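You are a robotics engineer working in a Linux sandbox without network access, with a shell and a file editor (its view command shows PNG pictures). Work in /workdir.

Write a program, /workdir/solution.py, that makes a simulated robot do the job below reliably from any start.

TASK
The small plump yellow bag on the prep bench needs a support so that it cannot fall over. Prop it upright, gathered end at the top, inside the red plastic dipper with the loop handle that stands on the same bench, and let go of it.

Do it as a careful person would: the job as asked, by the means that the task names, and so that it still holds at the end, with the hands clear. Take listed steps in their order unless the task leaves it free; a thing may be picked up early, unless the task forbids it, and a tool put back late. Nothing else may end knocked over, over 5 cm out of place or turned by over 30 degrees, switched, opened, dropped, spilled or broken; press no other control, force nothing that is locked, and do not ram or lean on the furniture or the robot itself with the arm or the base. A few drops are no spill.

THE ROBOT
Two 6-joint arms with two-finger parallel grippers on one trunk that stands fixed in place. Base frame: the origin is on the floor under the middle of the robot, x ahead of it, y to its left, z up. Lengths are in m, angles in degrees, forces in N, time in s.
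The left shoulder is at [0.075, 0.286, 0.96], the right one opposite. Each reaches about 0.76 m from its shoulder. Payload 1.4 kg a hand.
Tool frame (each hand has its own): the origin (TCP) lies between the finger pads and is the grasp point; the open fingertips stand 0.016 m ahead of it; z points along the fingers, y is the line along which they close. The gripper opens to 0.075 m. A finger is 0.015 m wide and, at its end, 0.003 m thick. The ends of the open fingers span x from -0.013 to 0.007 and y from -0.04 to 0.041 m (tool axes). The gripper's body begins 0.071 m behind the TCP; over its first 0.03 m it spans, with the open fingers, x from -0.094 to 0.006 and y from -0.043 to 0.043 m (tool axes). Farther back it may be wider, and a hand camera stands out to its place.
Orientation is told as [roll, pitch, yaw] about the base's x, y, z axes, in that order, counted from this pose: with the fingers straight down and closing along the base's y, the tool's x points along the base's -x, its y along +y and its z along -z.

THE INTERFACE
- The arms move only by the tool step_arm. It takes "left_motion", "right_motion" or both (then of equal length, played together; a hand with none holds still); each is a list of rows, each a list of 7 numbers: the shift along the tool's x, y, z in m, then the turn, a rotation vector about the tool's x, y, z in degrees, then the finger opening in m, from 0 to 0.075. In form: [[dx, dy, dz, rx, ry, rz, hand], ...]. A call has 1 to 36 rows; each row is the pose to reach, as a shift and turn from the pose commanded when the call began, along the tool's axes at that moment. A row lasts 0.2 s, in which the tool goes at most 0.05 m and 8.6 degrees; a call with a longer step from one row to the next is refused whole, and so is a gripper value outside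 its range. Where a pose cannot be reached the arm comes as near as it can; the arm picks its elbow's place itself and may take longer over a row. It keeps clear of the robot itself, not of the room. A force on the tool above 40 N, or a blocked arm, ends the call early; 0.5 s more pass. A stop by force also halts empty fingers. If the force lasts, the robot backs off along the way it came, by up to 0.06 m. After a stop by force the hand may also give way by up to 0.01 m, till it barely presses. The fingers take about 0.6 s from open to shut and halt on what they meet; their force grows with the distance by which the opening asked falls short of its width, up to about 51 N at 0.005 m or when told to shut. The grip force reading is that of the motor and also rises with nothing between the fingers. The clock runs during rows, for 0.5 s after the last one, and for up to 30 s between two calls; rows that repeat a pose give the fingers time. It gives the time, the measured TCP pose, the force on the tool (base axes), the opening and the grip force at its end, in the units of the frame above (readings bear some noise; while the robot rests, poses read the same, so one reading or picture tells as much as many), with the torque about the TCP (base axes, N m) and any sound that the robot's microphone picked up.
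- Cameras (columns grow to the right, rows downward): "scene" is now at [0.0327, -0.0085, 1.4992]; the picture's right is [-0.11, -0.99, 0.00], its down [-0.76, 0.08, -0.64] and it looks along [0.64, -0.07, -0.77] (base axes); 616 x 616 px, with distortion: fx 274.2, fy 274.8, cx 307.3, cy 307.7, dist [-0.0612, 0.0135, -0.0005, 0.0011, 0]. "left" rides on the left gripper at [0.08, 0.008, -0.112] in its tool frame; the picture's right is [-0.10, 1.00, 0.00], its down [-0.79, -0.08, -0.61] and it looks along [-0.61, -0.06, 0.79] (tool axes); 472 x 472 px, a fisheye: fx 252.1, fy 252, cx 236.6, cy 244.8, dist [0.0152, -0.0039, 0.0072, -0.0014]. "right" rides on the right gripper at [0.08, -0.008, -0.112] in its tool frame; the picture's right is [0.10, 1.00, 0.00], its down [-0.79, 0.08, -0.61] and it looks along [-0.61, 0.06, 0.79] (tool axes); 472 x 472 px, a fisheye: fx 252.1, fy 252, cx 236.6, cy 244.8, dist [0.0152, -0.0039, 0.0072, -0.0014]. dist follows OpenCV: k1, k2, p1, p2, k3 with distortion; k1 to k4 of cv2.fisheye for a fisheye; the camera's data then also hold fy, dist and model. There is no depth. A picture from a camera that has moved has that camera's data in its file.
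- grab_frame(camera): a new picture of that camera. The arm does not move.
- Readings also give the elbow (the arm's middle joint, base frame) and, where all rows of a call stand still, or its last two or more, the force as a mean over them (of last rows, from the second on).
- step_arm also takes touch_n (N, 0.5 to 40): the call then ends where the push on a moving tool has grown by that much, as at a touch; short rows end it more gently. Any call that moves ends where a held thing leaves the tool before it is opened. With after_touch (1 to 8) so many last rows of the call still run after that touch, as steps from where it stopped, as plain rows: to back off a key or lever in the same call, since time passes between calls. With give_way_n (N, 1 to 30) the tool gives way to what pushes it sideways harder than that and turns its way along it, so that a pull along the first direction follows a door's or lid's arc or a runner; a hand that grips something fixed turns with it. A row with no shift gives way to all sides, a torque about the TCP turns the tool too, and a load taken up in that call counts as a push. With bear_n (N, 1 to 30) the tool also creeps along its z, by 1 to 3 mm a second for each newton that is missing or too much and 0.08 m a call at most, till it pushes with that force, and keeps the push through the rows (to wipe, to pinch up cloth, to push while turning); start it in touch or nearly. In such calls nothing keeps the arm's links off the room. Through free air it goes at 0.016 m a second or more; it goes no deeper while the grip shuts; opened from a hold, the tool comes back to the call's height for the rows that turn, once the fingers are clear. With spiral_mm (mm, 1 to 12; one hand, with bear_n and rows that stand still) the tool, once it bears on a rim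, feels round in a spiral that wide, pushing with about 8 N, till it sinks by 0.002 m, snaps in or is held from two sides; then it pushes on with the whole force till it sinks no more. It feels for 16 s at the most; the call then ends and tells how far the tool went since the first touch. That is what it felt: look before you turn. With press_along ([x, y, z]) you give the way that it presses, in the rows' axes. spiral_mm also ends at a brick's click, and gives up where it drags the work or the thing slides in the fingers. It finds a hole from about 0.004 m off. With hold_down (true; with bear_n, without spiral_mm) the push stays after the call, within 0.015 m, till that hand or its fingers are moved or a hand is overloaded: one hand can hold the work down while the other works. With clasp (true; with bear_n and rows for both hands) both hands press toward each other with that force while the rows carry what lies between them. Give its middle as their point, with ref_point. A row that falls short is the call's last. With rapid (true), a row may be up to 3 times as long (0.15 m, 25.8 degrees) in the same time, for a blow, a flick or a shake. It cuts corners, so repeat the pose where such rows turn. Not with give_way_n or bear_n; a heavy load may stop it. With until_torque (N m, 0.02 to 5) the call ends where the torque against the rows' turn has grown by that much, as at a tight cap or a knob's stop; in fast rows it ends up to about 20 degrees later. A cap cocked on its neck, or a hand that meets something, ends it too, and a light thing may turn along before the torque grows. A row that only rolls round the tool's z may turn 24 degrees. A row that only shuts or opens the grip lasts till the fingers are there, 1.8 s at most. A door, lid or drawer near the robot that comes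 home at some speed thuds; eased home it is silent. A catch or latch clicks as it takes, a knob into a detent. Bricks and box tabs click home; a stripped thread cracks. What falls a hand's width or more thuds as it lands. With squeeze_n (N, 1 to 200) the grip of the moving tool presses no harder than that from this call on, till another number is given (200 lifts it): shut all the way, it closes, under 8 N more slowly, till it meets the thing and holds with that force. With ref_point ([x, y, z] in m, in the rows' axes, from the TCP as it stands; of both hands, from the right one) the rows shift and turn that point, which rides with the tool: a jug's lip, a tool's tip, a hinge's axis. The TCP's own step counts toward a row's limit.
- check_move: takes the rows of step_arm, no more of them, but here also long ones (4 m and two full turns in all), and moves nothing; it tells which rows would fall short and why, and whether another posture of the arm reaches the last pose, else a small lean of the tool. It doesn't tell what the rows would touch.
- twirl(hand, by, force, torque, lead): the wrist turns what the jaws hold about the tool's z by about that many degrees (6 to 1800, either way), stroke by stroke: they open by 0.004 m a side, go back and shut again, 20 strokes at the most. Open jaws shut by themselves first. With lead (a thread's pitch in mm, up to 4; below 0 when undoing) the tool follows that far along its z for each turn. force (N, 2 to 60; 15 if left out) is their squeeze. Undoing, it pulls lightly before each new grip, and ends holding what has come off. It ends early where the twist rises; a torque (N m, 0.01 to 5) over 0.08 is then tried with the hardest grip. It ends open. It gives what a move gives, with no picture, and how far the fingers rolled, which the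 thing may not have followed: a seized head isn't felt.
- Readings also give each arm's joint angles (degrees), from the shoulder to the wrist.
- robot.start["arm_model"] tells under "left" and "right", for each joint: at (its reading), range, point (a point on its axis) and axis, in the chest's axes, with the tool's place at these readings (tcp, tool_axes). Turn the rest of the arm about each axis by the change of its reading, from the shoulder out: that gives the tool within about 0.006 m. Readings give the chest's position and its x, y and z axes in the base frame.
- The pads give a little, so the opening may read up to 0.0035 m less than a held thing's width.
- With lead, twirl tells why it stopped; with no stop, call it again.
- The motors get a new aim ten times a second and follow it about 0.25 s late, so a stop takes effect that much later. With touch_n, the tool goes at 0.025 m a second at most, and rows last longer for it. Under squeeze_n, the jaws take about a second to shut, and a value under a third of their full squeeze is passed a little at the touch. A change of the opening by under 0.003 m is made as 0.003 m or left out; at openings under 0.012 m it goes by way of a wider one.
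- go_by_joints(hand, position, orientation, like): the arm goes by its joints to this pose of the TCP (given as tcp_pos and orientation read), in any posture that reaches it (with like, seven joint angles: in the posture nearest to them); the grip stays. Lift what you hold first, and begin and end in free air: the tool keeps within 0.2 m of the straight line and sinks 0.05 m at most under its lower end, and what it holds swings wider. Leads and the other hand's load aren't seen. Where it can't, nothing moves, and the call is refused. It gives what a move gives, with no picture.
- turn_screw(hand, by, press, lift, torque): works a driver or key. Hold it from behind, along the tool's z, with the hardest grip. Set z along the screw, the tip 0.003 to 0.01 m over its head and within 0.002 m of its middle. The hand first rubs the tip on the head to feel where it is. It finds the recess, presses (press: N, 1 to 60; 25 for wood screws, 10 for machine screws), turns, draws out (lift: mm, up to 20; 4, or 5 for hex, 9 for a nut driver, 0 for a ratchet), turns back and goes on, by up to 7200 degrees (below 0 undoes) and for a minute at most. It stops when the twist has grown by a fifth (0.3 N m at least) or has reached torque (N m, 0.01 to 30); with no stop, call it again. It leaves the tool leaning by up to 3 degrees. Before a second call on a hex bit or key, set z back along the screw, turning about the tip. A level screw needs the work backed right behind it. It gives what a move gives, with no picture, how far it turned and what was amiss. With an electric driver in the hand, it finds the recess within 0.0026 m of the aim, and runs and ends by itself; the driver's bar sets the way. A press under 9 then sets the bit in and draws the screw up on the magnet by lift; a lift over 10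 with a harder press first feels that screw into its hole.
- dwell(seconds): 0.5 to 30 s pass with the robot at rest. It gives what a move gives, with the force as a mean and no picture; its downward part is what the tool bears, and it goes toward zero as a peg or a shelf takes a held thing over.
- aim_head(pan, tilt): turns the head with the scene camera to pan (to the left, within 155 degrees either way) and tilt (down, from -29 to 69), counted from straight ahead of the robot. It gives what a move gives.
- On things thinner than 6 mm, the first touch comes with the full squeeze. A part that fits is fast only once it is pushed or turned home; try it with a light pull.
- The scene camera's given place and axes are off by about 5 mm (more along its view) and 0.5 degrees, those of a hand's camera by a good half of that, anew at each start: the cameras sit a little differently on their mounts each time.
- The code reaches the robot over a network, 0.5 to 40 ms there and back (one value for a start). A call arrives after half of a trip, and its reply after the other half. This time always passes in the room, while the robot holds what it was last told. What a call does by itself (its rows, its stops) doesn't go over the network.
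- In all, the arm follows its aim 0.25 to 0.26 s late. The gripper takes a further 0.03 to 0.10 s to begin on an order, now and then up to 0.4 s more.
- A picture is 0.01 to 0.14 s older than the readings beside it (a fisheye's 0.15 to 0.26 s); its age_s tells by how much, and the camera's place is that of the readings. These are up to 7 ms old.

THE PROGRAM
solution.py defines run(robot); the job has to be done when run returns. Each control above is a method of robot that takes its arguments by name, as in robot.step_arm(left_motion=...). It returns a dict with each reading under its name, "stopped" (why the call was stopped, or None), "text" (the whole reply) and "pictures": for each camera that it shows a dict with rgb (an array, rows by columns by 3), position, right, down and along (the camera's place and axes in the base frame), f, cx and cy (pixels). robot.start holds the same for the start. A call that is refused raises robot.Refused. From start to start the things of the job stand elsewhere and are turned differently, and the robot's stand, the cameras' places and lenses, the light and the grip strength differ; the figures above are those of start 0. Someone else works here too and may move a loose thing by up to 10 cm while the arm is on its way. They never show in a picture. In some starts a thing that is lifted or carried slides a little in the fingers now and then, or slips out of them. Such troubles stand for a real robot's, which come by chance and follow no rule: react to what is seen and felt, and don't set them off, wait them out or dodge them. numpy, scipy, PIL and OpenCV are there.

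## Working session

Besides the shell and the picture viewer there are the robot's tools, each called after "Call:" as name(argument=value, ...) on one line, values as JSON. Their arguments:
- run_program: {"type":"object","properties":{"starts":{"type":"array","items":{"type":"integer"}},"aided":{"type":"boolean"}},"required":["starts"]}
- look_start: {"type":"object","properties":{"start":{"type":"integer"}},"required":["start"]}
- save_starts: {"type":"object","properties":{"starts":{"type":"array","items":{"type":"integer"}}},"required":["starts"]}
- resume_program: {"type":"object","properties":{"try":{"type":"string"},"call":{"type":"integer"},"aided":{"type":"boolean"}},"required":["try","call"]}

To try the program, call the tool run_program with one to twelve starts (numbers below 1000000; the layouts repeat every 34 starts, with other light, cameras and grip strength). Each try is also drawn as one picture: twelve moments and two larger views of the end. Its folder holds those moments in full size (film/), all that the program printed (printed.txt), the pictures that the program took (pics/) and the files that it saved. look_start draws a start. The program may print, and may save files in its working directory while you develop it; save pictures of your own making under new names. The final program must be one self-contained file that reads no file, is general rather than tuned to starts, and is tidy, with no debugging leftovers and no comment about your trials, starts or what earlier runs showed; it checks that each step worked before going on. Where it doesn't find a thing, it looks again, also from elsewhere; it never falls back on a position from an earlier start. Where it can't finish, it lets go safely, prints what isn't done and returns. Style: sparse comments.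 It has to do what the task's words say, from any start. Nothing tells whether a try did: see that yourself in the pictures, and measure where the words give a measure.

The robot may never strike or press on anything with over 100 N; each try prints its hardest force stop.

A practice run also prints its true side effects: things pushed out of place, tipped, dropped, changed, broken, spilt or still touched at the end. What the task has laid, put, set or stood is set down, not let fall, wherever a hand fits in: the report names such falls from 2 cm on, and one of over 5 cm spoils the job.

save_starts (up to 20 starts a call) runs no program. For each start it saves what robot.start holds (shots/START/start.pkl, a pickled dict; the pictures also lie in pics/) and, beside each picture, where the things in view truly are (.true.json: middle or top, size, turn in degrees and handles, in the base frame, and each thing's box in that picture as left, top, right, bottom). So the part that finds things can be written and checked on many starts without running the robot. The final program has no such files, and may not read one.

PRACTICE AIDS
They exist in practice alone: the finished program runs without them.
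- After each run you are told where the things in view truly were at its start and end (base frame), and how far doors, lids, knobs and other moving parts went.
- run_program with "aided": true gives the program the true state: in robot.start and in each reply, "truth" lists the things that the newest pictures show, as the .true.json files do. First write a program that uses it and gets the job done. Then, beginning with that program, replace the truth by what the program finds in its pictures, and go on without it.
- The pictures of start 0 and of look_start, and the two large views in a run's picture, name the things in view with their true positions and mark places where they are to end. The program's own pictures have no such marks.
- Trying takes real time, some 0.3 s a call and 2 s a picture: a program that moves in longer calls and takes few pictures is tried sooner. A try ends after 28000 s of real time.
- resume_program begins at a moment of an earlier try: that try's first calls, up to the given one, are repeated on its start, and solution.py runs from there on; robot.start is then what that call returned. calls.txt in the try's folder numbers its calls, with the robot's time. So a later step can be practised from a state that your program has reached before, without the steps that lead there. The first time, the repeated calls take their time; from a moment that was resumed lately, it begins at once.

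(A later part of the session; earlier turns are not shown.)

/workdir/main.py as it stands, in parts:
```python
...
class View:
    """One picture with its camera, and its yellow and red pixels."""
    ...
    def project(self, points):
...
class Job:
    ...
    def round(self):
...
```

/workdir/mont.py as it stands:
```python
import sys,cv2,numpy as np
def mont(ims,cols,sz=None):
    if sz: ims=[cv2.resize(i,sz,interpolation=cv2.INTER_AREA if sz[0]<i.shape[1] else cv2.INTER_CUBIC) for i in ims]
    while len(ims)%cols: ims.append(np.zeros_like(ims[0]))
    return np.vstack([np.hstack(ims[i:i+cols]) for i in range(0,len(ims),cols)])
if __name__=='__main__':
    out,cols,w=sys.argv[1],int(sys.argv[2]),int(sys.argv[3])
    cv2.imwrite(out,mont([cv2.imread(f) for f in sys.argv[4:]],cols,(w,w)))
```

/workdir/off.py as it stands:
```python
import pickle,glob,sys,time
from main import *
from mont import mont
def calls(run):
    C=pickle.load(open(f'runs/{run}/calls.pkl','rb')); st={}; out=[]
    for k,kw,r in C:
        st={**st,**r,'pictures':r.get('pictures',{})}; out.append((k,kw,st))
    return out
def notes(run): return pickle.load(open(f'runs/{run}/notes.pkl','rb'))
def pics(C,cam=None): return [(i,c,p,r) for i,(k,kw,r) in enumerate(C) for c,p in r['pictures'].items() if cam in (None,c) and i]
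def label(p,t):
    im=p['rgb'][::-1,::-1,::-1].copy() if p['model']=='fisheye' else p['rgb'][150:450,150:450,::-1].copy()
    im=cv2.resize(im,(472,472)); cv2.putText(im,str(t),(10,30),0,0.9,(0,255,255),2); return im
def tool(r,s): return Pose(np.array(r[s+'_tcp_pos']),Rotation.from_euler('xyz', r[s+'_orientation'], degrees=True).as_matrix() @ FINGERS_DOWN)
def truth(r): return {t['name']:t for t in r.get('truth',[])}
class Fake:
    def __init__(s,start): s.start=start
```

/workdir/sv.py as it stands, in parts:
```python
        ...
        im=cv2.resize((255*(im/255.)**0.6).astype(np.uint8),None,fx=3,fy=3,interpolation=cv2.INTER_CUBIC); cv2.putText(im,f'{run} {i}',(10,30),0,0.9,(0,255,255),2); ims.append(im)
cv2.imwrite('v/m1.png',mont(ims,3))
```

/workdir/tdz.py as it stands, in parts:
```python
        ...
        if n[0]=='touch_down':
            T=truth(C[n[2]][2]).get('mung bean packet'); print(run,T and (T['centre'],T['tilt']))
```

```bash
cd /workdir && python - <<'E'
from off import *
ims=[]
for run in sorted(glob.glob('runs/011*/calls.pkl')):
    run=run.split('/')[1]; C=calls(run); r=C[-1][2]; T=truth(r).get('mung bean packet')
    if not T or T['tilt']<30 or T['centre'][2]<.5: continue
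    v=View(r['pictures']['scene']); u=v.project(np.array(T['centre'])); print(run,len(C),T)
    im=cv2.getRectSubPix(v.rgb,(90,80),(float(u[0]),float(u[1])))[:,:,::-1]
    im=cv2.resize(im,None,fx=4,fy=4,interpolation=cv2.INTER_CUBIC); cv2.putText(im,f"{run[9:]} yaw {T['yaw']}",(10,30),0,0.8,(0,255,255),2); ims.append(im)
cv2.imwrite('v/m1.png',mont(ims,5))
job=Job(Fake(C[0][2])); print(np.degrees(job.arms[0].kin.range).round().tolist(), np.degrees(job.arms[0].kin.at).round())
E
```

```text
011_start14 35 {'name': 'mung bean packet', 'centre': [0.707, -0.025, 0.825], 'size': [0.07, 0.06, 0.115], 'yaw': -31.0, 'tilt': 95, 'foot_top_z': [0.779, 0.871]}
011_start15 37 {'name': 'mung bean packet', 'centre': [0.57, -0.291, 0.825], 'size': [0.07, 0.06, 0.115], 'yaw': 153.0, 'tilt': 92, 'foot_top_z': [0.78, 0.87]}
011_start18 35 {'name': 'mung bean packet', 'centre': [0.52, 0.047, 0.829], 'size': [0.07, 0.06, 0.115], 'yaw': 70.0, 'tilt': 94, 'foot_top_z': [0.782, 0.876]}
011_start19 39 {'name': 'mung bean packet', 'centre': [0.774, -0.001, 0.831], 'size': [0.07, 0.06, 0.115], 'yaw': -77.0, 'tilt': 85, 'foot_top_z': [0.78, 0.882]}
011_start2 35 {'name': 'mung bean packet', 'centre': [0.481, 0.011, 0.825], 'size': [0.07, 0.06, 0.115], 'yaw': 96.0, 'tilt': 92, 'foot_top_z': [0.78, 0.87]}
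011_start4 37 {'name': 'mung bean packet', 'centre': [0.641, 0.046, 0.825], 'size': [0.07, 0.06, 0.115], 'yaw': 106.0, 'tilt': 92, 'foot_top_z': [0.78, 0.871]}
011_start6 35 {'name': 'mung bean packet', 'centre': [0.489, -0.037, 0.825], 'size': [0.07, 0.06, 0.115], 'yaw': -126.0, 'tilt': 96, 'foot_top_z': [0.775, 0.874]}
011_start8 35 {'name': 'mung bean packet', 'centre': [0.582, 0.04, 0.825], 'size': [0.07, 0.06, 0.115], 'yaw': 94.0, 'tilt': 92, 'foot_top_z': [0.78, 0.87]}
011_start9 39 {'name': 'mung bean packet', 'centre': [0.659, 0.007, 0.825], 'size': [0.07, 0.06, 0.115], 'yaw': 102.0, 'tilt': 92, 'foot_top_z': [0.78, 0.871]}
[[-148.0, 173.0], [-88.0, 118.0], [2.0, 175.0], [-88.0, 88.0], [2.0, 178.0], [-118.0, 118.0]] [40.  9. 90. 81. 90. 40.]
```

View /workdir/v/m1.png

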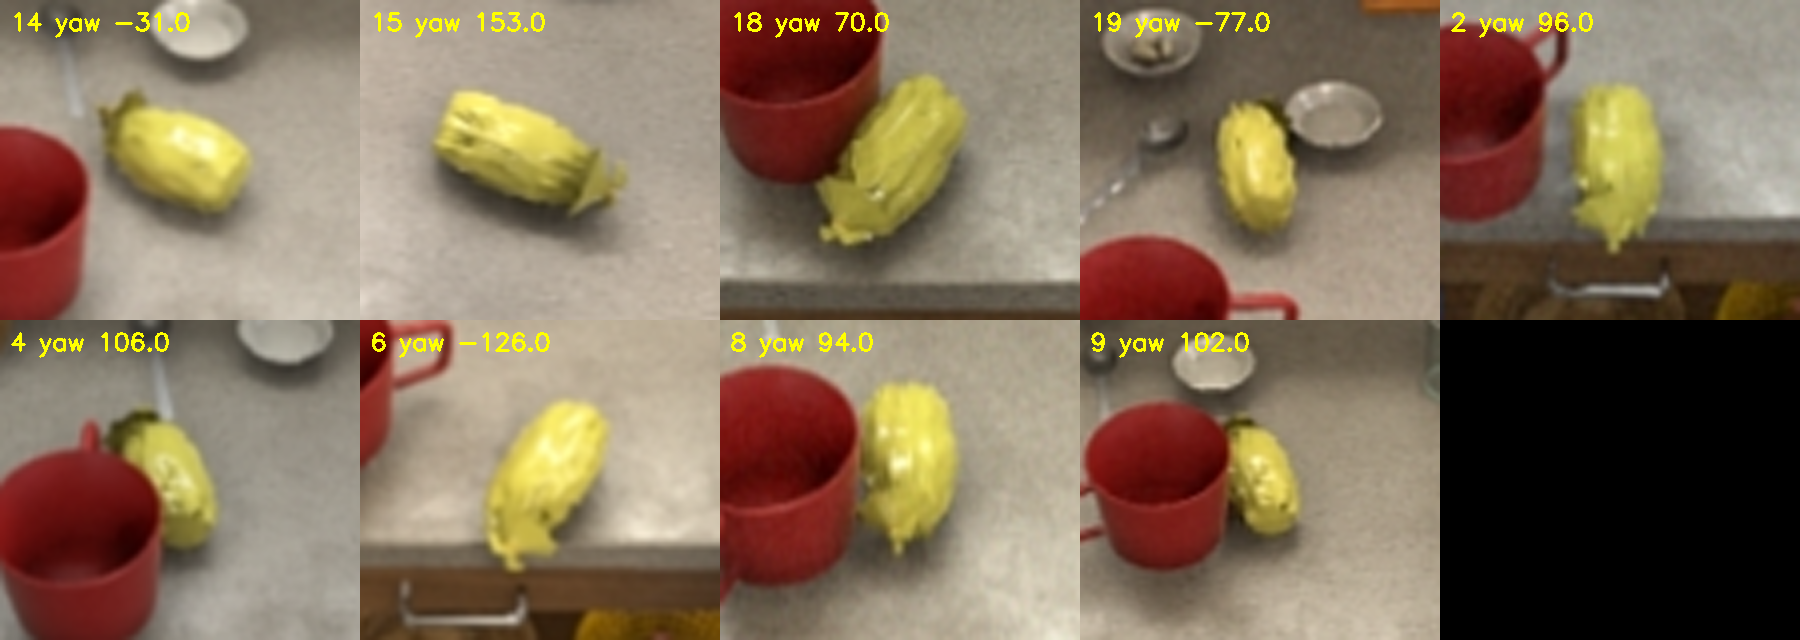

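```bash
cd /workdir && wc -l main.py && sed -n 1,380p main.py
```

```text
813 main.py
"""Stand the yellow bag upright inside the red dipper."""
from collections import namedtuple

import cv2
import numpy as np
from scipy import ndimage
from scipy.optimize import least_squares
from scipy.spatial.transform import Rotation

UP = np.array([0.0, 0.0, 1.0])
FINGERS_DOWN = np.diag([-1.0, 1.0, -1.0])
OPEN = 0.075
SQUEEZE = 18
BENCH = 0.80
BAG_MID = 0.05          # a bag's pose is told at this height over its foot
DIPPER_HEIGHT = 0.09    # a dipper's pose is told at the middle of its rim
DIPPER_DEPTH = 0.086
FRICTION = np.radians([0.2, 0.55, 0.42, 0.33, 0.33, 0.2])   # how far each joint trails its aim
SAG = np.radians([1.6, 1.6, 1.6, 10, 10, 10])                # its give under the bag, per metre of lever

Pose = namedtuple('Pose', 'pos R')
Fit = namedtuple('Fit', 'pose cost share')
Grasp = namedtuple('Grasp', 'arm heading lean height')


class Trouble(Exception):
    """A step did not work; the job goes on from a new look at the bench."""


# ---------------------------------------------------------------- geometry

def turn(vector):
    return cv2.Rodrigues(np.asarray(vector, float))[0]


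def turn_vector(R):
    return Rotation.from_matrix(R).as_rotvec()


def yaw(degrees):
    return turn(UP * np.radians(degrees))


def unit(v):
    return v / np.linalg.norm(v)


def angle(a, b):
    return np.degrees(np.arccos(np.clip(unit(a) @ unit(b), -1, 1)))


def align(a, b):
    axis = np.cross(a, b)
    return turn(axis / (np.linalg.norm(axis) + 1e-12) * np.radians(angle(a, b)))


def bearing(v):
    return np.degrees(np.arctan2(v[1], v[0]))


def level(heading):
    return yaw(heading)[:, 0]


def apart(a, b):
    return np.hypot(*(a - b)[:2])


def tool_axes(heading, lean):
    """The fingers lean from straight down toward the heading and close level."""
    return yaw(heading) @ turn([0, -np.radians(lean), 0]) @ FINGERS_DOWN


def moved(pose, shift):
    return Pose(pose.pos + shift, pose.R)


def backed(pose, distance):
    return moved(pose, -distance * pose.R[:, 2])


def compose(frame, local):
    return Pose(frame.pos + frame.R @ local.pos, frame.R @ local.R)


def relative(frame, pose):
    return Pose(frame.R.T @ (pose.pos - frame.pos), frame.R.T @ pose.R)


def between(a, b, k):
    return Pose(a.pos + k * (b.pos - a.pos), a.R @ turn(k * turn_vector(a.R.T @ b.R)))


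def placed(points, pose):
    return np.asarray(points) @ pose.R.T + pose.pos


def circle(n):
    a = np.linspace(0, 2 * np.pi, n, endpoint=False)
    return np.c_[np.cos(a), np.sin(a)]


def ring(z, a, b, x=0.0, n=16):
    return np.c_[circle(n) * [a, b] + [x, 0], np.full(n, z)]


# Shapes are lists of convex parts. The bag: body, frill and knot; it is narrowest along its y.
BAG = [part - BAG_MID * UP for part in (
    np.vstack([ring(0, .0255, .020), ring(.014, .030, .0257), ring(.04, .034, .028),
               ring(.07, .033, .026), ring(.09, .0256, .0224), ring(.1085, .006, .010, -.010)]),
    np.vstack([ring(.102, .028, .028, .009), ring(.117, .004, .004, .009)]),
    np.vstack([ring(.1205, .002, .02, .009, 4), ring(.125, .005, .011, .009, 4), [[.009, 0, .113]]]))]
DIPPER = [np.vstack([ring(-k * DIPPER_HEIGHT, .06 - .01 * k, .06 - .01 * k, n=32) for k in np.linspace(0, 1, 5)])]
RIM = [ring(0, .06, .06, n=32)]
HANDLE = np.array([[.07, 0, -.01], [.085, 0, -.01], [.1, 0, -.012], [.103, 0, -.035], [.1, 0, -.058], [.08, 0, -.06]])
FINGER = np.array([[.007, 0, .017], [-.013, 0, .017], [.007, .004, .017],
                   [.008, .03, -.071], [-.094, .03, -.071], [-.094, 0, -.071]])
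FINGER_EDGES = (([-.0064, .0375, .012], [-.028, .0375, -.018], -1), ([.006, .0413, .012], [.006, .0445, -.006], 1))
HAND_CAMERA = [.085, 0, -.118, .022]
HAND_BALLS = np.array([HAND_CAMERA, [.04, 0, -.14, .015], [0, 0, -.08, .01]] + [
    [0, side * y, z, .008] for side in (-1, 1) for y, z in ((.036, .01), (.044, -.03), (.056, -.07))])


def clearance(tool, dipper, balls=HAND_BALLS):
    p = placed(balls[:, :3], tool)
    solids = [(dipper.pos, 0.06)] + [(h, 0.012) for h in placed(HANDLE, dipper)]
    return min(np.min(np.hypot(np.maximum(0, np.hypot(*(p - c)[:, :2].T) - r),
                               np.maximum(0, p[:, 2] - dipper.pos[2])) - balls[:, 3]) for c, r in solids)


# ---------------------------------------------------------------- seeing

NORMALS = circle(48)


def disc(radius):
    return cv2.getStructuringElement(cv2.MORPH_ELLIPSE, (2 * radius + 1,) * 2)


def grown(mask, radius):
    return cv2.dilate(mask.astype(np.uint8), disc(radius)) > 0


def opened(mask, radius):
    return cv2.morphologyEx(mask.astype(np.uint8), cv2.MORPH_OPEN, disc(radius)) > 0


def blobs(mask, gap, least):
    labels = ndimage.label(grown(mask, gap))[0] * mask
    sizes = np.bincount(labels.ravel())
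    return [labels == i for i in np.argsort(-sizes)[:12] if i and sizes[i] >= least]


def centroid(mask):
    return np.array(ndimage.center_of_mass(mask))[::-1]


class View:
    """One picture with its camera, and its yellow and red pixels."""

    def __init__(self, picture):
        self.rgb = np.ascontiguousarray(picture['rgb'])
        self.pos = np.array(picture['position'], float)
        self.R = Rotation.from_matrix(np.array([picture[k] for k in ('right', 'down', 'along')]).T).as_matrix()
        self.f = np.array([picture['f'], picture.get('fy', picture['f'])])
        self.c = np.array([picture['cx'], picture['cy']])
        self.dist = np.array(picture.get('dist', np.zeros(5)), float)
        self.fisheye = picture.get('model') == 'fisheye'
        self.hidden = np.ones(self.rgb.shape[:2], bool)
        self.hidden[3:-3, 3:-3] = False
        smooth = cv2.GaussianBlur(self.rgb.astype(np.float32), (0, 0), 0.7)
        high, low = smooth.max(2), smooth.min(2)
        grey = smooth[(high > 30) & (high < 240) & (high - low < 0.35 * high)]
        self.colour = smooth / np.median(grey / grey.mean(1, keepdims=True), 0)
        r, g, b = np.moveaxis(self.colour, 2, 0)
        self.yellow = np.minimum(r, g) - b - np.maximum(r - g, 2 * (g - r)) > 0.2 * (np.maximum(r, g) + 12)
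        self.red = r - np.maximum(g, b) - np.abs(g - b) > 0.33 * (r + 15)

    def project(self, points):
        p = (np.asarray(points, float) - self.pos) @ self.R
        k = self.dist
        if self.fisheye:
            r = np.hypot(p[..., 0], p[..., 1]) + 1e-12
            a = np.arctan2(r, p[..., 2])
            s = a * a
            xy = p[..., :2] * (a * (1 + s * (k[0] + s * (k[1] + s * (k[2] + s * k[3])))) / r)[..., None]
        else:
            x, y = p[..., 0] / p[..., 2], p[..., 1] / p[..., 2]
            s = x * x + y * y
            g = 1 + s * (k[0] + s * (k[1] + s * k[4]))
            xy = np.stack([x * g + 2 * k[2] * x * y + k[3] * (s + 2 * x * x),
                           y * g + 2 * k[3] * x * y + k[2] * (s + 2 * y * y)], -1)
        return xy * self.f + self.c

    def ray(self, pixel):
        K = np.array([[self.f[0], 0, self.c[0]], [0, self.f[1], self.c[1]], [0, 0, 1]])
        undistort = cv2.fisheye.undistortPoints if self.fisheye else cv2.undistortPoints
        return unit(self.R @ np.r_[undistort(np.array([[pixel]], float), K, self.dist).ravel(), 1])

    def at_height(self, pixel, z):
        d = self.ray(pixel)
        return self.pos + d * (z - self.pos[2]) / min(d[2], -1e-3)

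    def sample(self, image, points):
        u = self.project(points)
        return ndimage.map_coordinates(image.astype(np.float32), [u[..., 1], u[..., 0]], order=1)

    def silhouette(self, shape, pose):
        mask = np.zeros(self.rgb.shape[:2], np.uint8)
        for part in shape:
            pixels = np.clip(self.project(placed(part, pose)), -2000, 2000).round().astype(np.int32)
            cv2.fillConvexPoly(mask, cv2.convexHull(pixels), 1)
        return mask > 0

    def outline(self, mask, hidden=False, n=100):
        contours = cv2.findContours(mask.astype(np.uint8), cv2.RETR_EXTERNAL, cv2.CHAIN_APPROX_NONE)[0]
        points = np.vstack([np.zeros((0, 1, 2), int), *contours])[:, 0]
        points = points[~(self.hidden | hidden)[points[:, 1], points[:, 0]]]
        return points[np.linspace(0, len(points) - 1, min(n, len(points))).astype(int)].astype(float)

    def fit(self, shape, points, guess, shift, swing, rough=False):
        """The pose whose silhouette runs through the points.

        shift and swing are the guess's likely errors, along and about (depth, across, up).
        """
        if len(points) < 15:
            return Fit(guess, np.inf, 0.0)
        frame = yaw(bearing(guess.pos - self.pos))
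        shift, swing = frame * shift, frame * np.radians(swing)
        along = points @ NORMALS.T
        grain = 1.5 if self.fisheye else 0.8

        def pose(x):
            return Pose(guess.pos + shift @ x[:3], turn(swing @ x[3:]) @ guess.R)

        def misses(x):
            p = pose(x)
            gaps = [(along - (self.project(placed(part, p)) @ NORMALS.T).max(0)).max(1) for part in shape]
            return (np.min(gaps, 0) + 0.5) / grain

        def softened(x, give):
            m = misses(x)
            return np.r_[np.sign(m) * give * np.sqrt(np.log1p((m / give) ** 2)), x]

        x = np.zeros(6)
        for give in (8, 1) if rough else (1,):
            result = least_squares(softened, x, args=(give,), max_nfev=25, ftol=1e-4)
            x = result.x
        return Fit(pose(x), result.cost, np.mean(np.abs(misses(x)) < 2))


def mount_error(view, tool):
    """How far a hand camera sits from its given place (tool axes), from the open fingers' edges."""
    image = cv2.GaussianBlur(np.minimum(view.rgb.max(2), 130).astype(np.float32), (0, 0), 1)
    best = np.zeros(3)
    for step in (0.0012, 0.0003):
        offsets = best + step * np.mgrid[-5:6, -5:6, -5:6].reshape(3, -1).T
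        contrast = 0
        for a, b, outward in FINGER_EDGES:
            for side in (-1, 1):
                edge = np.linspace(a, b, 12) * [1, side, 1] - offsets[:, None]
                across = np.array([0, side * outward * 0.0009, 0])
                contrast += (view.sample(image, placed(edge + across, tool))
                             - view.sample(image, placed(edge - across, tool))).mean(1) / 4
        best = offsets[np.argmax(contrast)]
    return best if contrast.max() > 10 else np.zeros(3)


def over_bench(pos):
    return 0.4 < pos[0] < 0.95 and abs(pos[1]) < 0.6


def dipper_outline(view, red, distance):
    """The outline of the dipper's body, without the handle, and its middle."""
    body = opened(red | view.yellow, round(view.f[0] * 0.009 / max(distance - 0.05, 0.06)))
    if not (body & red).any():
        return np.zeros((0, 2)), centroid(red)
    return view.outline(red, grown(view.yellow, 6 if view.fisheye else 3) | ~grown(body, 2), 150), centroid(body & red)


def find_dipper(view):
    """The dipper in a scene picture; its x points along the handle."""
    best = None
    for blob in blobs(view.red, 1, 200):
        points, middle = dipper_outline(view, blob, 0.8)
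        guess = Pose(np.r_[view.at_height(middle, BENCH + 0.05)[:2], BENCH + DIPPER_HEIGHT], np.eye(3))
        if not over_bench(guess.pos):
            continue
        fit = view.fit(DIPPER, points, guess, [.03, .03, .002], 0.4, rough=True)
        inside = view.silhouette(DIPPER, fit.pose)
        overlap = (inside & (blob | view.yellow)).sum() / (inside | blob).sum()
        if overlap > 0.7 and (best is None or overlap > best[0]):
            best = overlap, fit.pose.pos, grown(inside, 2)
    if best is None:
        return None
    _, pos, inside = best
    evidence = cv2.GaussianBlur(grown(view.red, 1) * np.where(inside, 0.4, 1.0), (0, 0), 1)
    poses = [Pose(pos, yaw(a)) for a in range(0, 360, 5)]
    scores = [view.sample(evidence, placed(HANDLE, p)).sum() for p in poses]
    return poses[np.argmax(ndimage.gaussian_filter1d(scores, 1, mode='wrap'))]


def find_bag(view, dipper):
    """The bag in a scene picture."""
    best = None
    for blob in blobs(view.yellow, 1, 60):
        middle = view.at_height(centroid(blob), BENCH + 0.06)
        if not over_bench(middle):
            continue
        points = view.outline(blob)
        for a in range(0, 360, 90):
            fit = view.fit(BAG, points, Pose(np.r_[middle[:2], BENCH + BAG_MID], yaw(a)), [.03, .03, .002], [1, 1, 45], rough=True)
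            inside = view.silhouette(BAG, fit.pose)
            overlap = (inside & blob).sum() / (inside | blob).sum()
            if overlap > 0.55 and (best is None or overlap > best[0]):
                best = overlap, fit.pose


def bag_outline(view, guess, hidden=False):
    """The bag's outline in a hand picture, and the guess shifted onto it."""
    expected = view.silhouette(BAG, guess) & ~view.hidden & ~np.asarray(hidden)
    found = blobs(view.yellow, 2, max(200, 0.25 * expected.sum()))
    if not found or not expected.any():
        raise Trouble('the hand camera does not see the bag')
    blob = min(found, key=lambda b: np.linalg.norm(centroid(b) - centroid(expected)) / np.sqrt(b.sum()))
    blob = cv2.morphologyEx(blob.astype(np.uint8), cv2.MORPH_CLOSE, disc(4)) > 0
    swing = align(view.ray(centroid(expected)), view.ray(centroid(blob)))
    return view.outline(blob, hidden), Pose(view.pos + swing @ (guess.pos - view.pos), guess.R)


def upright(pose):
    return Pose(pose.pos, yaw(bearing(pose.R[:, 0])))


def sight_bag(view, guess):
    points, guess = bag_outline(view, guess)
    fit = view.fit(BAG, points, guess, 0.03, [3, 0.4, 3], rough=True)
    if fit.share < 0.5:
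        raise Trouble('the bag does not look as expected')
    return fit.pose


def yaw_costs(view, guess, yaws):
    points, guess = bag_outline(view, guess)
    pos = view.fit(BAG, points, guess, 0.03, [3, 1, 0.1], rough=True).pose.pos
    return np.array([view.fit(BAG, points, Pose(pos, yaw(a)), 0.03, [3, 2, 0.1]).cost for a in yaws])


def sight_dipper(view, guess):
    near = grown(view.silhouette(DIPPER, guess), 60)
    found = blobs(view.red, 1, 150)
    if not found:
        raise Trouble('the hand camera does not see the dipper')
    red = sum((b for b in found if b.sum() > 0.15 * found[0].sum() and (b & near).any()), found[0])
    distance = np.linalg.norm(guess.pos - 0.04 * UP - view.pos)
    points, middle = dipper_outline(view, red, distance)
    places = guess.pos, view.pos + view.ray(middle) * distance + 0.04 * UP
    fit = min((view.fit(DIPPER, points, Pose(pos, upright(guess).R), 0.03, [2, 2, 0.1], rough=True) for pos in places),
              key=lambda f: f.cost)
    if fit.share < 0.5:
        raise Trouble('the dipper does not look as expected')
    return fit.pose


def near_wall(view, dipper):
    """The pixels where the dipper's wall hides what is inside it."""
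    return grown(view.silhouette(DIPPER, dipper) & ~view.silhouette(RIM, dipper), 5 if view.fisheye else 1)


# ---------------------------------------------------------------- moving

class Kinematics:
    def __init__(self, model, start):
        chest = Pose(np.array(start['chest position'], float), np.array(start['chest axes'], float).T)
        self.joints = [i for i, (low, high) in enumerate(model['range']) if high > low]
        self.at = np.radians(model['at'])[self.joints]
        self.range = np.radians(model['range'])[self.joints]
        self.points = placed(model['point'], chest)[self.joints]
        self.axes = np.array([unit(chest.R @ model['axis'][i]) for i in self.joints])
```

```bash
cd /workdir && sed -n 380,760p main.py
```

```text
        self.axes = np.array([unit(chest.R @ model['axis'][i]) for i in self.joints])
        axes = Rotation.from_matrix(np.array(model['tool_axes']).T).as_matrix()
        self.tool = compose(chest, Pose(np.array(model['tcp'], float), axes))

    def forward(self, q):
        frame, axes, points = Pose(np.zeros(3), np.eye(3)), [], []
        for axis, point, change in zip(self.axes, self.points, q - self.at):
            axes.append(frame.R @ axis)
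            points.append(placed(point, frame))
            R = turn(axis * change)
            frame = compose(frame, Pose(point - R @ point, R))
        return compose(frame, self.tool), np.array(axes), np.array(points)

    def inverse(self, goal, q):
        last = np.inf
        for i in range(40):
            pose, axes, points = self.forward(q)
            error = np.r_[goal.pos - pose.pos, 0.2 * cv2.Rodrigues(goal.R @ pose.R.T)[0].ravel()]
            size = np.linalg.norm(error)
            if size < 1e-4:
                return q
            if i > 10 and size > 0.97 * last:
                break
            last = size
            J = np.vstack([np.cross(axes, pose.pos - points).T, 0.2 * axes.T])
            step = J.T @ np.linalg.solve(J @ J.T + 5e-5 * np.eye(6), error)
            q = np.clip(q + step * min(1, 0.4 / np.abs(step).max()), *self.range.T)
        return None


class Arm:
    def __init__(self, job, side):
        self.job, self.side = job, side
        self.kin = Kinematics(job.state['arm_model'][side], job.state)
        self.base = self.kin.points[0]
        self.home = Pose(np.array([0.33, np.sign(self.base[1]) * 0.43, 1.04]), tool_axes(0, 10))
        self.grip = OPEN
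        self.lag = np.zeros(6)
        self.load = 0.0
        self.mount = np.zeros(3)
        self.held = None

    def read(self, name):
        return np.array(self.job.state[f'{self.side}_{name}'], float)

    @property
    def pose(self):
        R = Rotation.from_euler('xyz', self.read('orientation'), degrees=True).as_matrix()
        return Pose(self.read('tcp_pos'), R @ FINGERS_DOWN)

    @property
    def q(self):
        q = np.radians(self.read('joint angles'))[self.kin.joints]
        refined = self.kin.inverse(self.pose, q)
        return q if refined is None else refined

    def outward(self, pos):
        return bearing(pos - self.base)

    def reaches(self, *poses, spare=12):
        """Whether the poses can be taken with so many degrees left in every joint."""
        q = self.kin.at
        for pose in poses:
            q = self.kin.inverse(pose, q)
            if q is None or np.degrees(np.abs(self.kin.range - q[:, None]).min()) < spare:
                return False
        return True

    def within_reach(self, pose):
        """The pose, leaning a little further if the arm would else be stretched."""
        for extra in range(0, 13, 2):
            leaned = Pose(pose.pos, pose.R @ turn([0, -np.radians(extra), 0]))
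            if self.reaches(leaned, spare=7):
                return leaned
        raise Trouble('out of reach')

    def send(self, rows, **options):
        rows = [[float(x) for x in (*row, self.grip)] for row in rows]
        reply = self.job.note(self.job.robot.step_arm(**{self.side + '_motion': rows}, **options))
        if reply['stopped']:
            self.lag = np.zeros(6)
            raise Trouble(f'the {self.side} arm was stopped: {reply["stopped"]}')

    def path(self, goal, n):
        start, path = self.pose, [self.q]
        for k in range(1, n + 1):
            path.append(self.kin.inverse(between(start, goal, k / n), path[-1]))
            if path[-1] is None:
                raise Trouble('out of reach')

    def move(self, goal, step=0.028, load=None):
        """Go straight to the goal; load is the share of the bag's weight that the arm is to bear."""
        way = relative(self.pose, goal)
        n = int(1 + max(np.linalg.norm(way.pos) / step, np.degrees(np.linalg.norm(turn_vector(way.R))) / 5))
        haste = np.abs(np.diff(self.path(goal, n), axis=0)).max() / (6 * step)
        path = self.path(goal, int(np.ceil(n * np.clip(haste, 1, 3))))
        for first in range(0, len(path) - 1, 34):
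            self.follow(path[first:first + 35], self.load if load is None else load)

    def aim(self, q, lag, load):
        pose, axes, points = self.kin.forward(q)
        return self.kin.forward(q + lag + load * SAG * np.cross(axes, pose.pos - points)[:, 2])[0]

    def follow(self, path, load):
        """Play the joint path, each joint aimed ahead by its friction and its sag."""
        lag, origin, rows = self.lag, self.aim(self.q, self.lag, self.load), []
        for last, q in zip(path, path[1:]):
            lag = np.clip(lag + 6 * (q - last), -FRICTION, FRICTION)
            aim = relative(origin, self.aim(q, lag, load))
            rows.append([*aim.pos, *np.degrees(turn_vector(aim.R))])
        self.load = load
        self.send(rows + rows[-1:] * 2)
        reached = self.q
        self.lag = np.where(np.abs(reached - path[0]) > np.radians(0.2), lag,
                            np.clip(lag + path[-1] - reached, -FRICTION, FRICTION))

    def fingers(self, opening, rows=5, **options):
        self.grip = opening
        self.send([[0] * 6] * rows, **options)

    def look(self):
        view, tool = self.job.look(self.side), self.pose
        view.pos = view.pos + tool.R @ self.mount
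        view.hidden[int(view.c[1] + 0.27 * view.f[1]):] = True
        view.hidden |= grown(view.rgb.max(2) < 6, 4)
        fingers = [(FINGER + [0, self.read('opening') / 2, 0]) * [1, side, 1] for side in (-1, 1)]
        view.hidden |= grown(view.silhouette(fingers, tool), 4)
        return view


# ---------------------------------------------------------------- planning

def grip_height(lean):
    """The lowest hold that keeps the fingers off the rim when the bag stands in the dipper."""
    return DIPPER_DEPTH + 0.007 - 0.026 * np.cos(np.radians(lean + 3))


def grasp_pose(bag, grasp):
    axis = bag.R[:, 2]
    return Pose(bag.pos + (grasp.height - BAG_MID) * axis, align(UP, axis) @ tool_axes(grasp.heading, grasp.lean))


def askew(bag, heading):
    """Degrees between the fingers' closing line and the bag's narrow side."""
    return abs((heading - bearing(bag.R[:, 0]) + 90) % 180 - 90)


def standing(pos, R, base=BENCH):
    return Pose(np.r_[pos[:2], base + BAG_MID], R)


def straightened(R, held, up, roll):
    """The tool's axes, near R, that stand the held bag along up, rolling the fingers by no more than roll."""
    R = align(R @ held.R[:, 2], up) @ R
    ahead = unit(np.cross(R[:, 1], up))
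    excess = np.arcsin(R[:, 1] @ up)
    excess -= np.clip(excess, -np.radians(roll), np.radians(roll))
    return turn(-excess * ahead) @ R


def inside(dipper, held, R, height):
    """The tool's pose with the bag's foot so high over the dipper's floor, set ahead to leave the fingers room."""
    up = dipper.R[:, 2]
    ahead = unit(np.cross(R[:, 1], up))
    foot = R @ (held.pos - BAG_MID * held.R[:, 2])
    shift = (0.007 - R @ held.pos @ ahead) * ahead + (height - DIPPER_DEPTH - foot @ up) * up
    return Pose(dipper.pos + shift, R)


def heading_into(dipper, grasp):
    """A heading at which this grasp can lower the bag into the dipper, or None."""
    bag = standing(dipper.pos, np.eye(3), dipper.pos[2] - DIPPER_DEPTH)
    for off in (0, 12, -12, 24, -24, 36, -36):
        heading = grasp.arm.outward(dipper.pos) + off
        tool = grasp_pose(bag, grasp._replace(heading=heading))
        if (clearance(tool, dipper, np.array([HAND_CAMERA])) > 0.012
                and grasp.arm.reaches(tool, moved(tool, 0.11 * UP))):
            return heading
    return None


def grasps(arm, bag, dipper, leans, height):
    """Ways to take the standing bag with their costs, the easiest first."""
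    found = []
    for lean in leans:
        for off in range(-60, 61, 5):
            grasp = Grasp(arm, arm.outward(bag.pos) + off, lean, height(lean))
            tool = grasp_pose(bag, grasp)
            room = min(clearance(backed(tool, d), dipper) for d in (0, 0.04))
            cost = max(0, askew(bag, grasp.heading) - 15) + 0.2 * abs(off) + 0.7 * (lean - 45) + 2000 * max(0, 0.03 - room)
            if room > 0.005:
                found.append((cost, grasp, tool))
    for cost, grasp, tool in sorted(found, key=lambda f: f[0]):
        if arm.reaches(tool, moved(tool, 0.03 * UP), backed(tool, 0.1), spare=15):
            yield cost, grasp


def direct_grasp(arms, bag, dipper):
    """The easiest grasp that also reaches into the dipper, with its cost."""
    best = np.inf, None
    for arm in arms:
        leans = [lean for lean in (45, 50, 55, 60)
                 if heading_into(dipper, Grasp(arm, 0, lean, grip_height(lean))) is not None]
        option = next(grasps(arm, bag, dipper, leans, grip_height), best)
        best = min(best, option, key=lambda o: o[0])
    return best


def bare_spots(view, dipper, bag):
    """Places well inside the bench's edges where nothing stands."""
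    clear = grown(view.silhouette(BAG, bag), 6)
    grid = np.array([[x, y, BENCH] for x in np.arange(0.5, 0.71, 0.025) for y in np.arange(-0.35, 0.36, 0.03)])
    smooth = cv2.GaussianBlur(np.log(view.colour + 10), (0, 0), 1)
    edges = np.hypot(cv2.Sobel(smooth, -1, 1, 0), cv2.Sobel(smooth, -1, 0, 1)).max(2) / 8
    busy = (edges > 0.05) & ~clear
    around = np.vstack([ring(0, r, r, n=48) for r in np.arange(0.01, 0.066, 0.005)])
    ball = np.array([[0, 0, 0, 0.035]])
    return [p for p in grid if view.sample(busy, p + around).mean() < 0.01
            and clearance(Pose(p, np.eye(3)), dipper, ball) > 0.05]


def way_point(arms, grasp, bag, dipper, spots):
    """Where and at which heading to stand the bag so that the next grasp can finish the job."""
    placer = min(arms, key=lambda arm: apart(arm.base, dipper.pos))
    options = []
    for spot in spots:
        wanted = placer.outward(spot)
        for off in range(-50, 51, 10):
            heading = grasp.arm.outward(spot) + off
            there = standing(spot, yaw(heading - grasp.heading) @ bag.R)
            tool = grasp_pose(there, grasp._replace(heading=heading))
            room = min(clearance(p, dipper) for p in (tool, backed(grasp_pose(there, Grasp(placer, wanted, 55, 0.07)), 0.03)))
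            cost = (max(0, askew(there, wanted) - 10) + 0.2 * abs(off) + 40 * apart(spot, bag.pos) + 1000 * max(0, 0.05 - room)
                    + 400 * max(0, apart(spot, placer.base) - 0.56) + 300 * max(0, 0.55 - spot[0]))
            if room > 0.02:
                options.append((cost, there, tool, heading))
    for _, there, tool, heading in sorted(options, key=lambda o: o[0])[:150]:
        if grasp.arm.reaches(tool, moved(tool, 0.04 * UP), spare=15):
            return there.pos - BAG_MID * UP, heading
    return None


# ---------------------------------------------------------------- the job

class Job:
    def __init__(self, robot):
        self.robot = robot
        self.state = dict(robot.start)
        self.arms = [Arm(self, side) for side in ('left', 'right')]

    def note(self, reply):
        self.state.update(reply)
        return reply

    def look(self, camera):
        return View(self.robot.grab_frame(camera=camera)['pictures'][camera])

    def park(self, arm):
        if np.linalg.norm(arm.pose.pos - arm.home.pos) < 0.03:
            return
        if arm.pose.pos[2] < 0.98:
            back = backed(arm.pose, 0.07)
            arm.move(arm.within_reach(moved(back, max(0, 1.0 - back.pos[2]) * UP)))
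        arm.move(arm.home)

    def survey(self):
        for pan, tilt in ((0, 50), (20, 55), (-20, 55), (0, 38)):
            if np.abs(np.array(self.state['head pan, tilt']) - [pan, tilt]).max() > 2:
                self.note(self.robot.aim_head(pan=pan, tilt=tilt))
            view = self.look('scene')
            dipper = find_dipper(view)
            bag = dipper and find_bag(view, dipper)
            if bag:
                return view, bag, dipper
        raise Trouble('the bag is not found' if dipper else 'the dipper is not found')

    def study(self, arm, bag, dipper):
        """Look at the standing bag from two sides to learn how it is turned."""
        yaws = np.arange(0, 360, 15)
        costs, seen = 0, bag
        outward = arm.outward(bag.pos)
        for off in (0, -30 * np.sign(arm.base[1] - bag.pos[1])):
            arm.move(arm.within_reach(Pose(seen.pos + 0.1 * UP - 0.1 * level(outward + off), tool_axes(outward + off, 52))))
            view = arm.look()
            costs = costs + yaw_costs(view, seen, yaws)
            seen = sight_bag(view, Pose(seen.pos, yaw(yaws[np.argmin(costs)])))
            if apart(seen.pos, bag.pos) > 0.04:
                raise Trouble('the bag has been moved')
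        return Pose(bag.pos, yaw(bearing(seen.R[:, 0]))), seen

    def take(self, grasp, seen):
        """Close in on the bag by the hand camera, grip it and lift it a little."""
        arm = grasp.arm
        R = upright(seen).R
        arm.move(arm.within_reach(moved(backed(grasp_pose(Pose(seen.pos, R), grasp), 0.11), 0.015 * UP)))
        seen = self.follow_bag(arm, seen.pos, R, 0.04)
        for back, tolerance in ((0.075, 0.008), (0.045, 0.003), (0.02, 0.003), (0, 0.003)):
            for _ in range(3):
                if back > 0.04:
                    axes = arm.within_reach(grasp_pose(seen, grasp)).R
                arm.move(backed(Pose(grasp_pose(seen, grasp).pos, axes), back), 0.01)
                seen = self.follow_bag(arm, seen.pos, R, 0.025)
                miss = relative(arm.pose, backed(Pose(grasp_pose(seen, grasp).pos, axes), back)).pos
                if np.linalg.norm(miss * [0.5, 1, 0.5]) < tolerance:
                    break
        arm.held = relative(arm.pose, seen)
        arm.fingers(0.0, 8, squeeze_n=SQUEEZE)
        self.check_hold(arm)
        level_z = arm.pose.pos[2]
        arm.move(arm.within_reach(moved(arm.pose, 0.03 * UP)), 0.008, load=1)
        self.check_hold(arm)
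        return level_z

    def follow_bag(self, arm, pos, R, slack):
        seen = sight_bag(arm.look(), Pose(pos, R))
        if apart(seen.pos, pos) > slack:
            raise Trouble('the bag has been moved')
        return seen

    def check_hold(self, arm, view=None):
        """Make sure that the bag is in the fingers, and note how it sits there."""
        if arm.read('opening') < 0.02:
            raise Trouble('the bag is not in the fingers')
        view = view or arm.look()
        guess = compose(arm.pose, arm.held)
        points, shifted = bag_outline(view, guess, grown(view.silhouette(BAG[1:], guess), 20))
        fits = (view.fit(BAG, points, guess, 1e-5, 1e-3),
                view.fit(BAG, points, guess, [.001, .003, .003], [5, 0.5, 2], rough=True),
                view.fit(BAG, points, shifted, 0.01, [10, 8, 10], rough=True))
        fit = fits[np.argmin([f.cost + doubt for f, doubt in zip(fits, (0, 20, 40))])]
        if fit.share < 0.4 or np.linalg.norm(fit.pose.pos - arm.pose.pos) > 0.08:
            raise Trouble('the bag is not seen in the fingers')
        arm.held = relative(arm.pose, fit.pose)

    def touch_down(self, arm, goal, beyond=0.015):
        """Lower the bag in short steps till the arm no longer follows."""
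        owed = 0.0
        while owed < 0.012 and arm.pose.pos[2] > goal.pos[2] - beyond:
            before = arm.pose.pos[2]
            arm.move(Pose(np.r_[goal.pos[:2], before - 0.004], goal.R))
            sunk = before - arm.pose.pos[2]
            owed = 0.0 if sunk > 0.003 else owed + 0.004 - sunk
        return owed >= 0.012

    def let_go(self, arm, opening=OPEN):
        arm.held, arm.load = None, 0.0
        arm.fingers(min(OPEN, opening))
        arm.move(arm.within_reach(moved(backed(arm.pose, 0.03), 0.035 * UP)), 0.01)
        arm.fingers(OPEN, 2)

    def put_on_bench(self, grasp, spot, heading, level_z):
        arm = grasp.arm
        R = straightened(yaw(heading - bearing(arm.pose.R[:, 2])) @ arm.pose.R, arm.held, UP, 15)
        pos = np.r_[(spot - R @ arm.held.pos)[:2], level_z]
        arm.move(arm.within_reach(Pose(pos + 0.03 * UP, R)), 0.02)
        self.check_hold(arm)
        arm.move(Pose(pos + 0.012 * UP, arm.pose.R), 0.006)
        self.touch_down(arm, Pose(pos, arm.pose.R), 0.03)
        self.let_go(arm)

    def put_in_dipper(self, grasp, dipper, level_z):
        arm = grasp.arm
        heading = heading_into(dipper, grasp)
        high = level_z + DIPPER_HEIGHT + 0.025
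        arm.move(arm.within_reach(moved(arm.pose, (high - arm.pose.pos[2]) * UP - 0.015 * level(arm.outward(arm.pose.pos)))), 0.015)
        self.check_hold(arm)
        R = yaw(heading - bearing(arm.pose.R[:, 2])) @ arm.pose.R
        arm.move(arm.within_reach(Pose(np.r_[dipper.pos[:2], high] - 0.02 * level(heading), R)), 0.02)
        seen = moved(dipper, (level_z - BENCH - grasp.height) * UP)
        for attempt in range(5):
            view = arm.look()
            seen = sight_dipper(view, seen)
            self.check_hold(arm, view)
            goal = inside(seen, arm.held, straightened(R, arm.held, seen.R[:, 2], 3), DIPPER_DEPTH + 0.02)
            goal = inside(seen, arm.held, arm.within_reach(goal).R, DIPPER_DEPTH + 0.02)
            if attempt and apart(goal.pos, arm.pose.pos) < 0.007:
                break
            arm.move(goal, 0.012)
        else:
            raise Trouble('the bag does not come to rest over the dipper')
```

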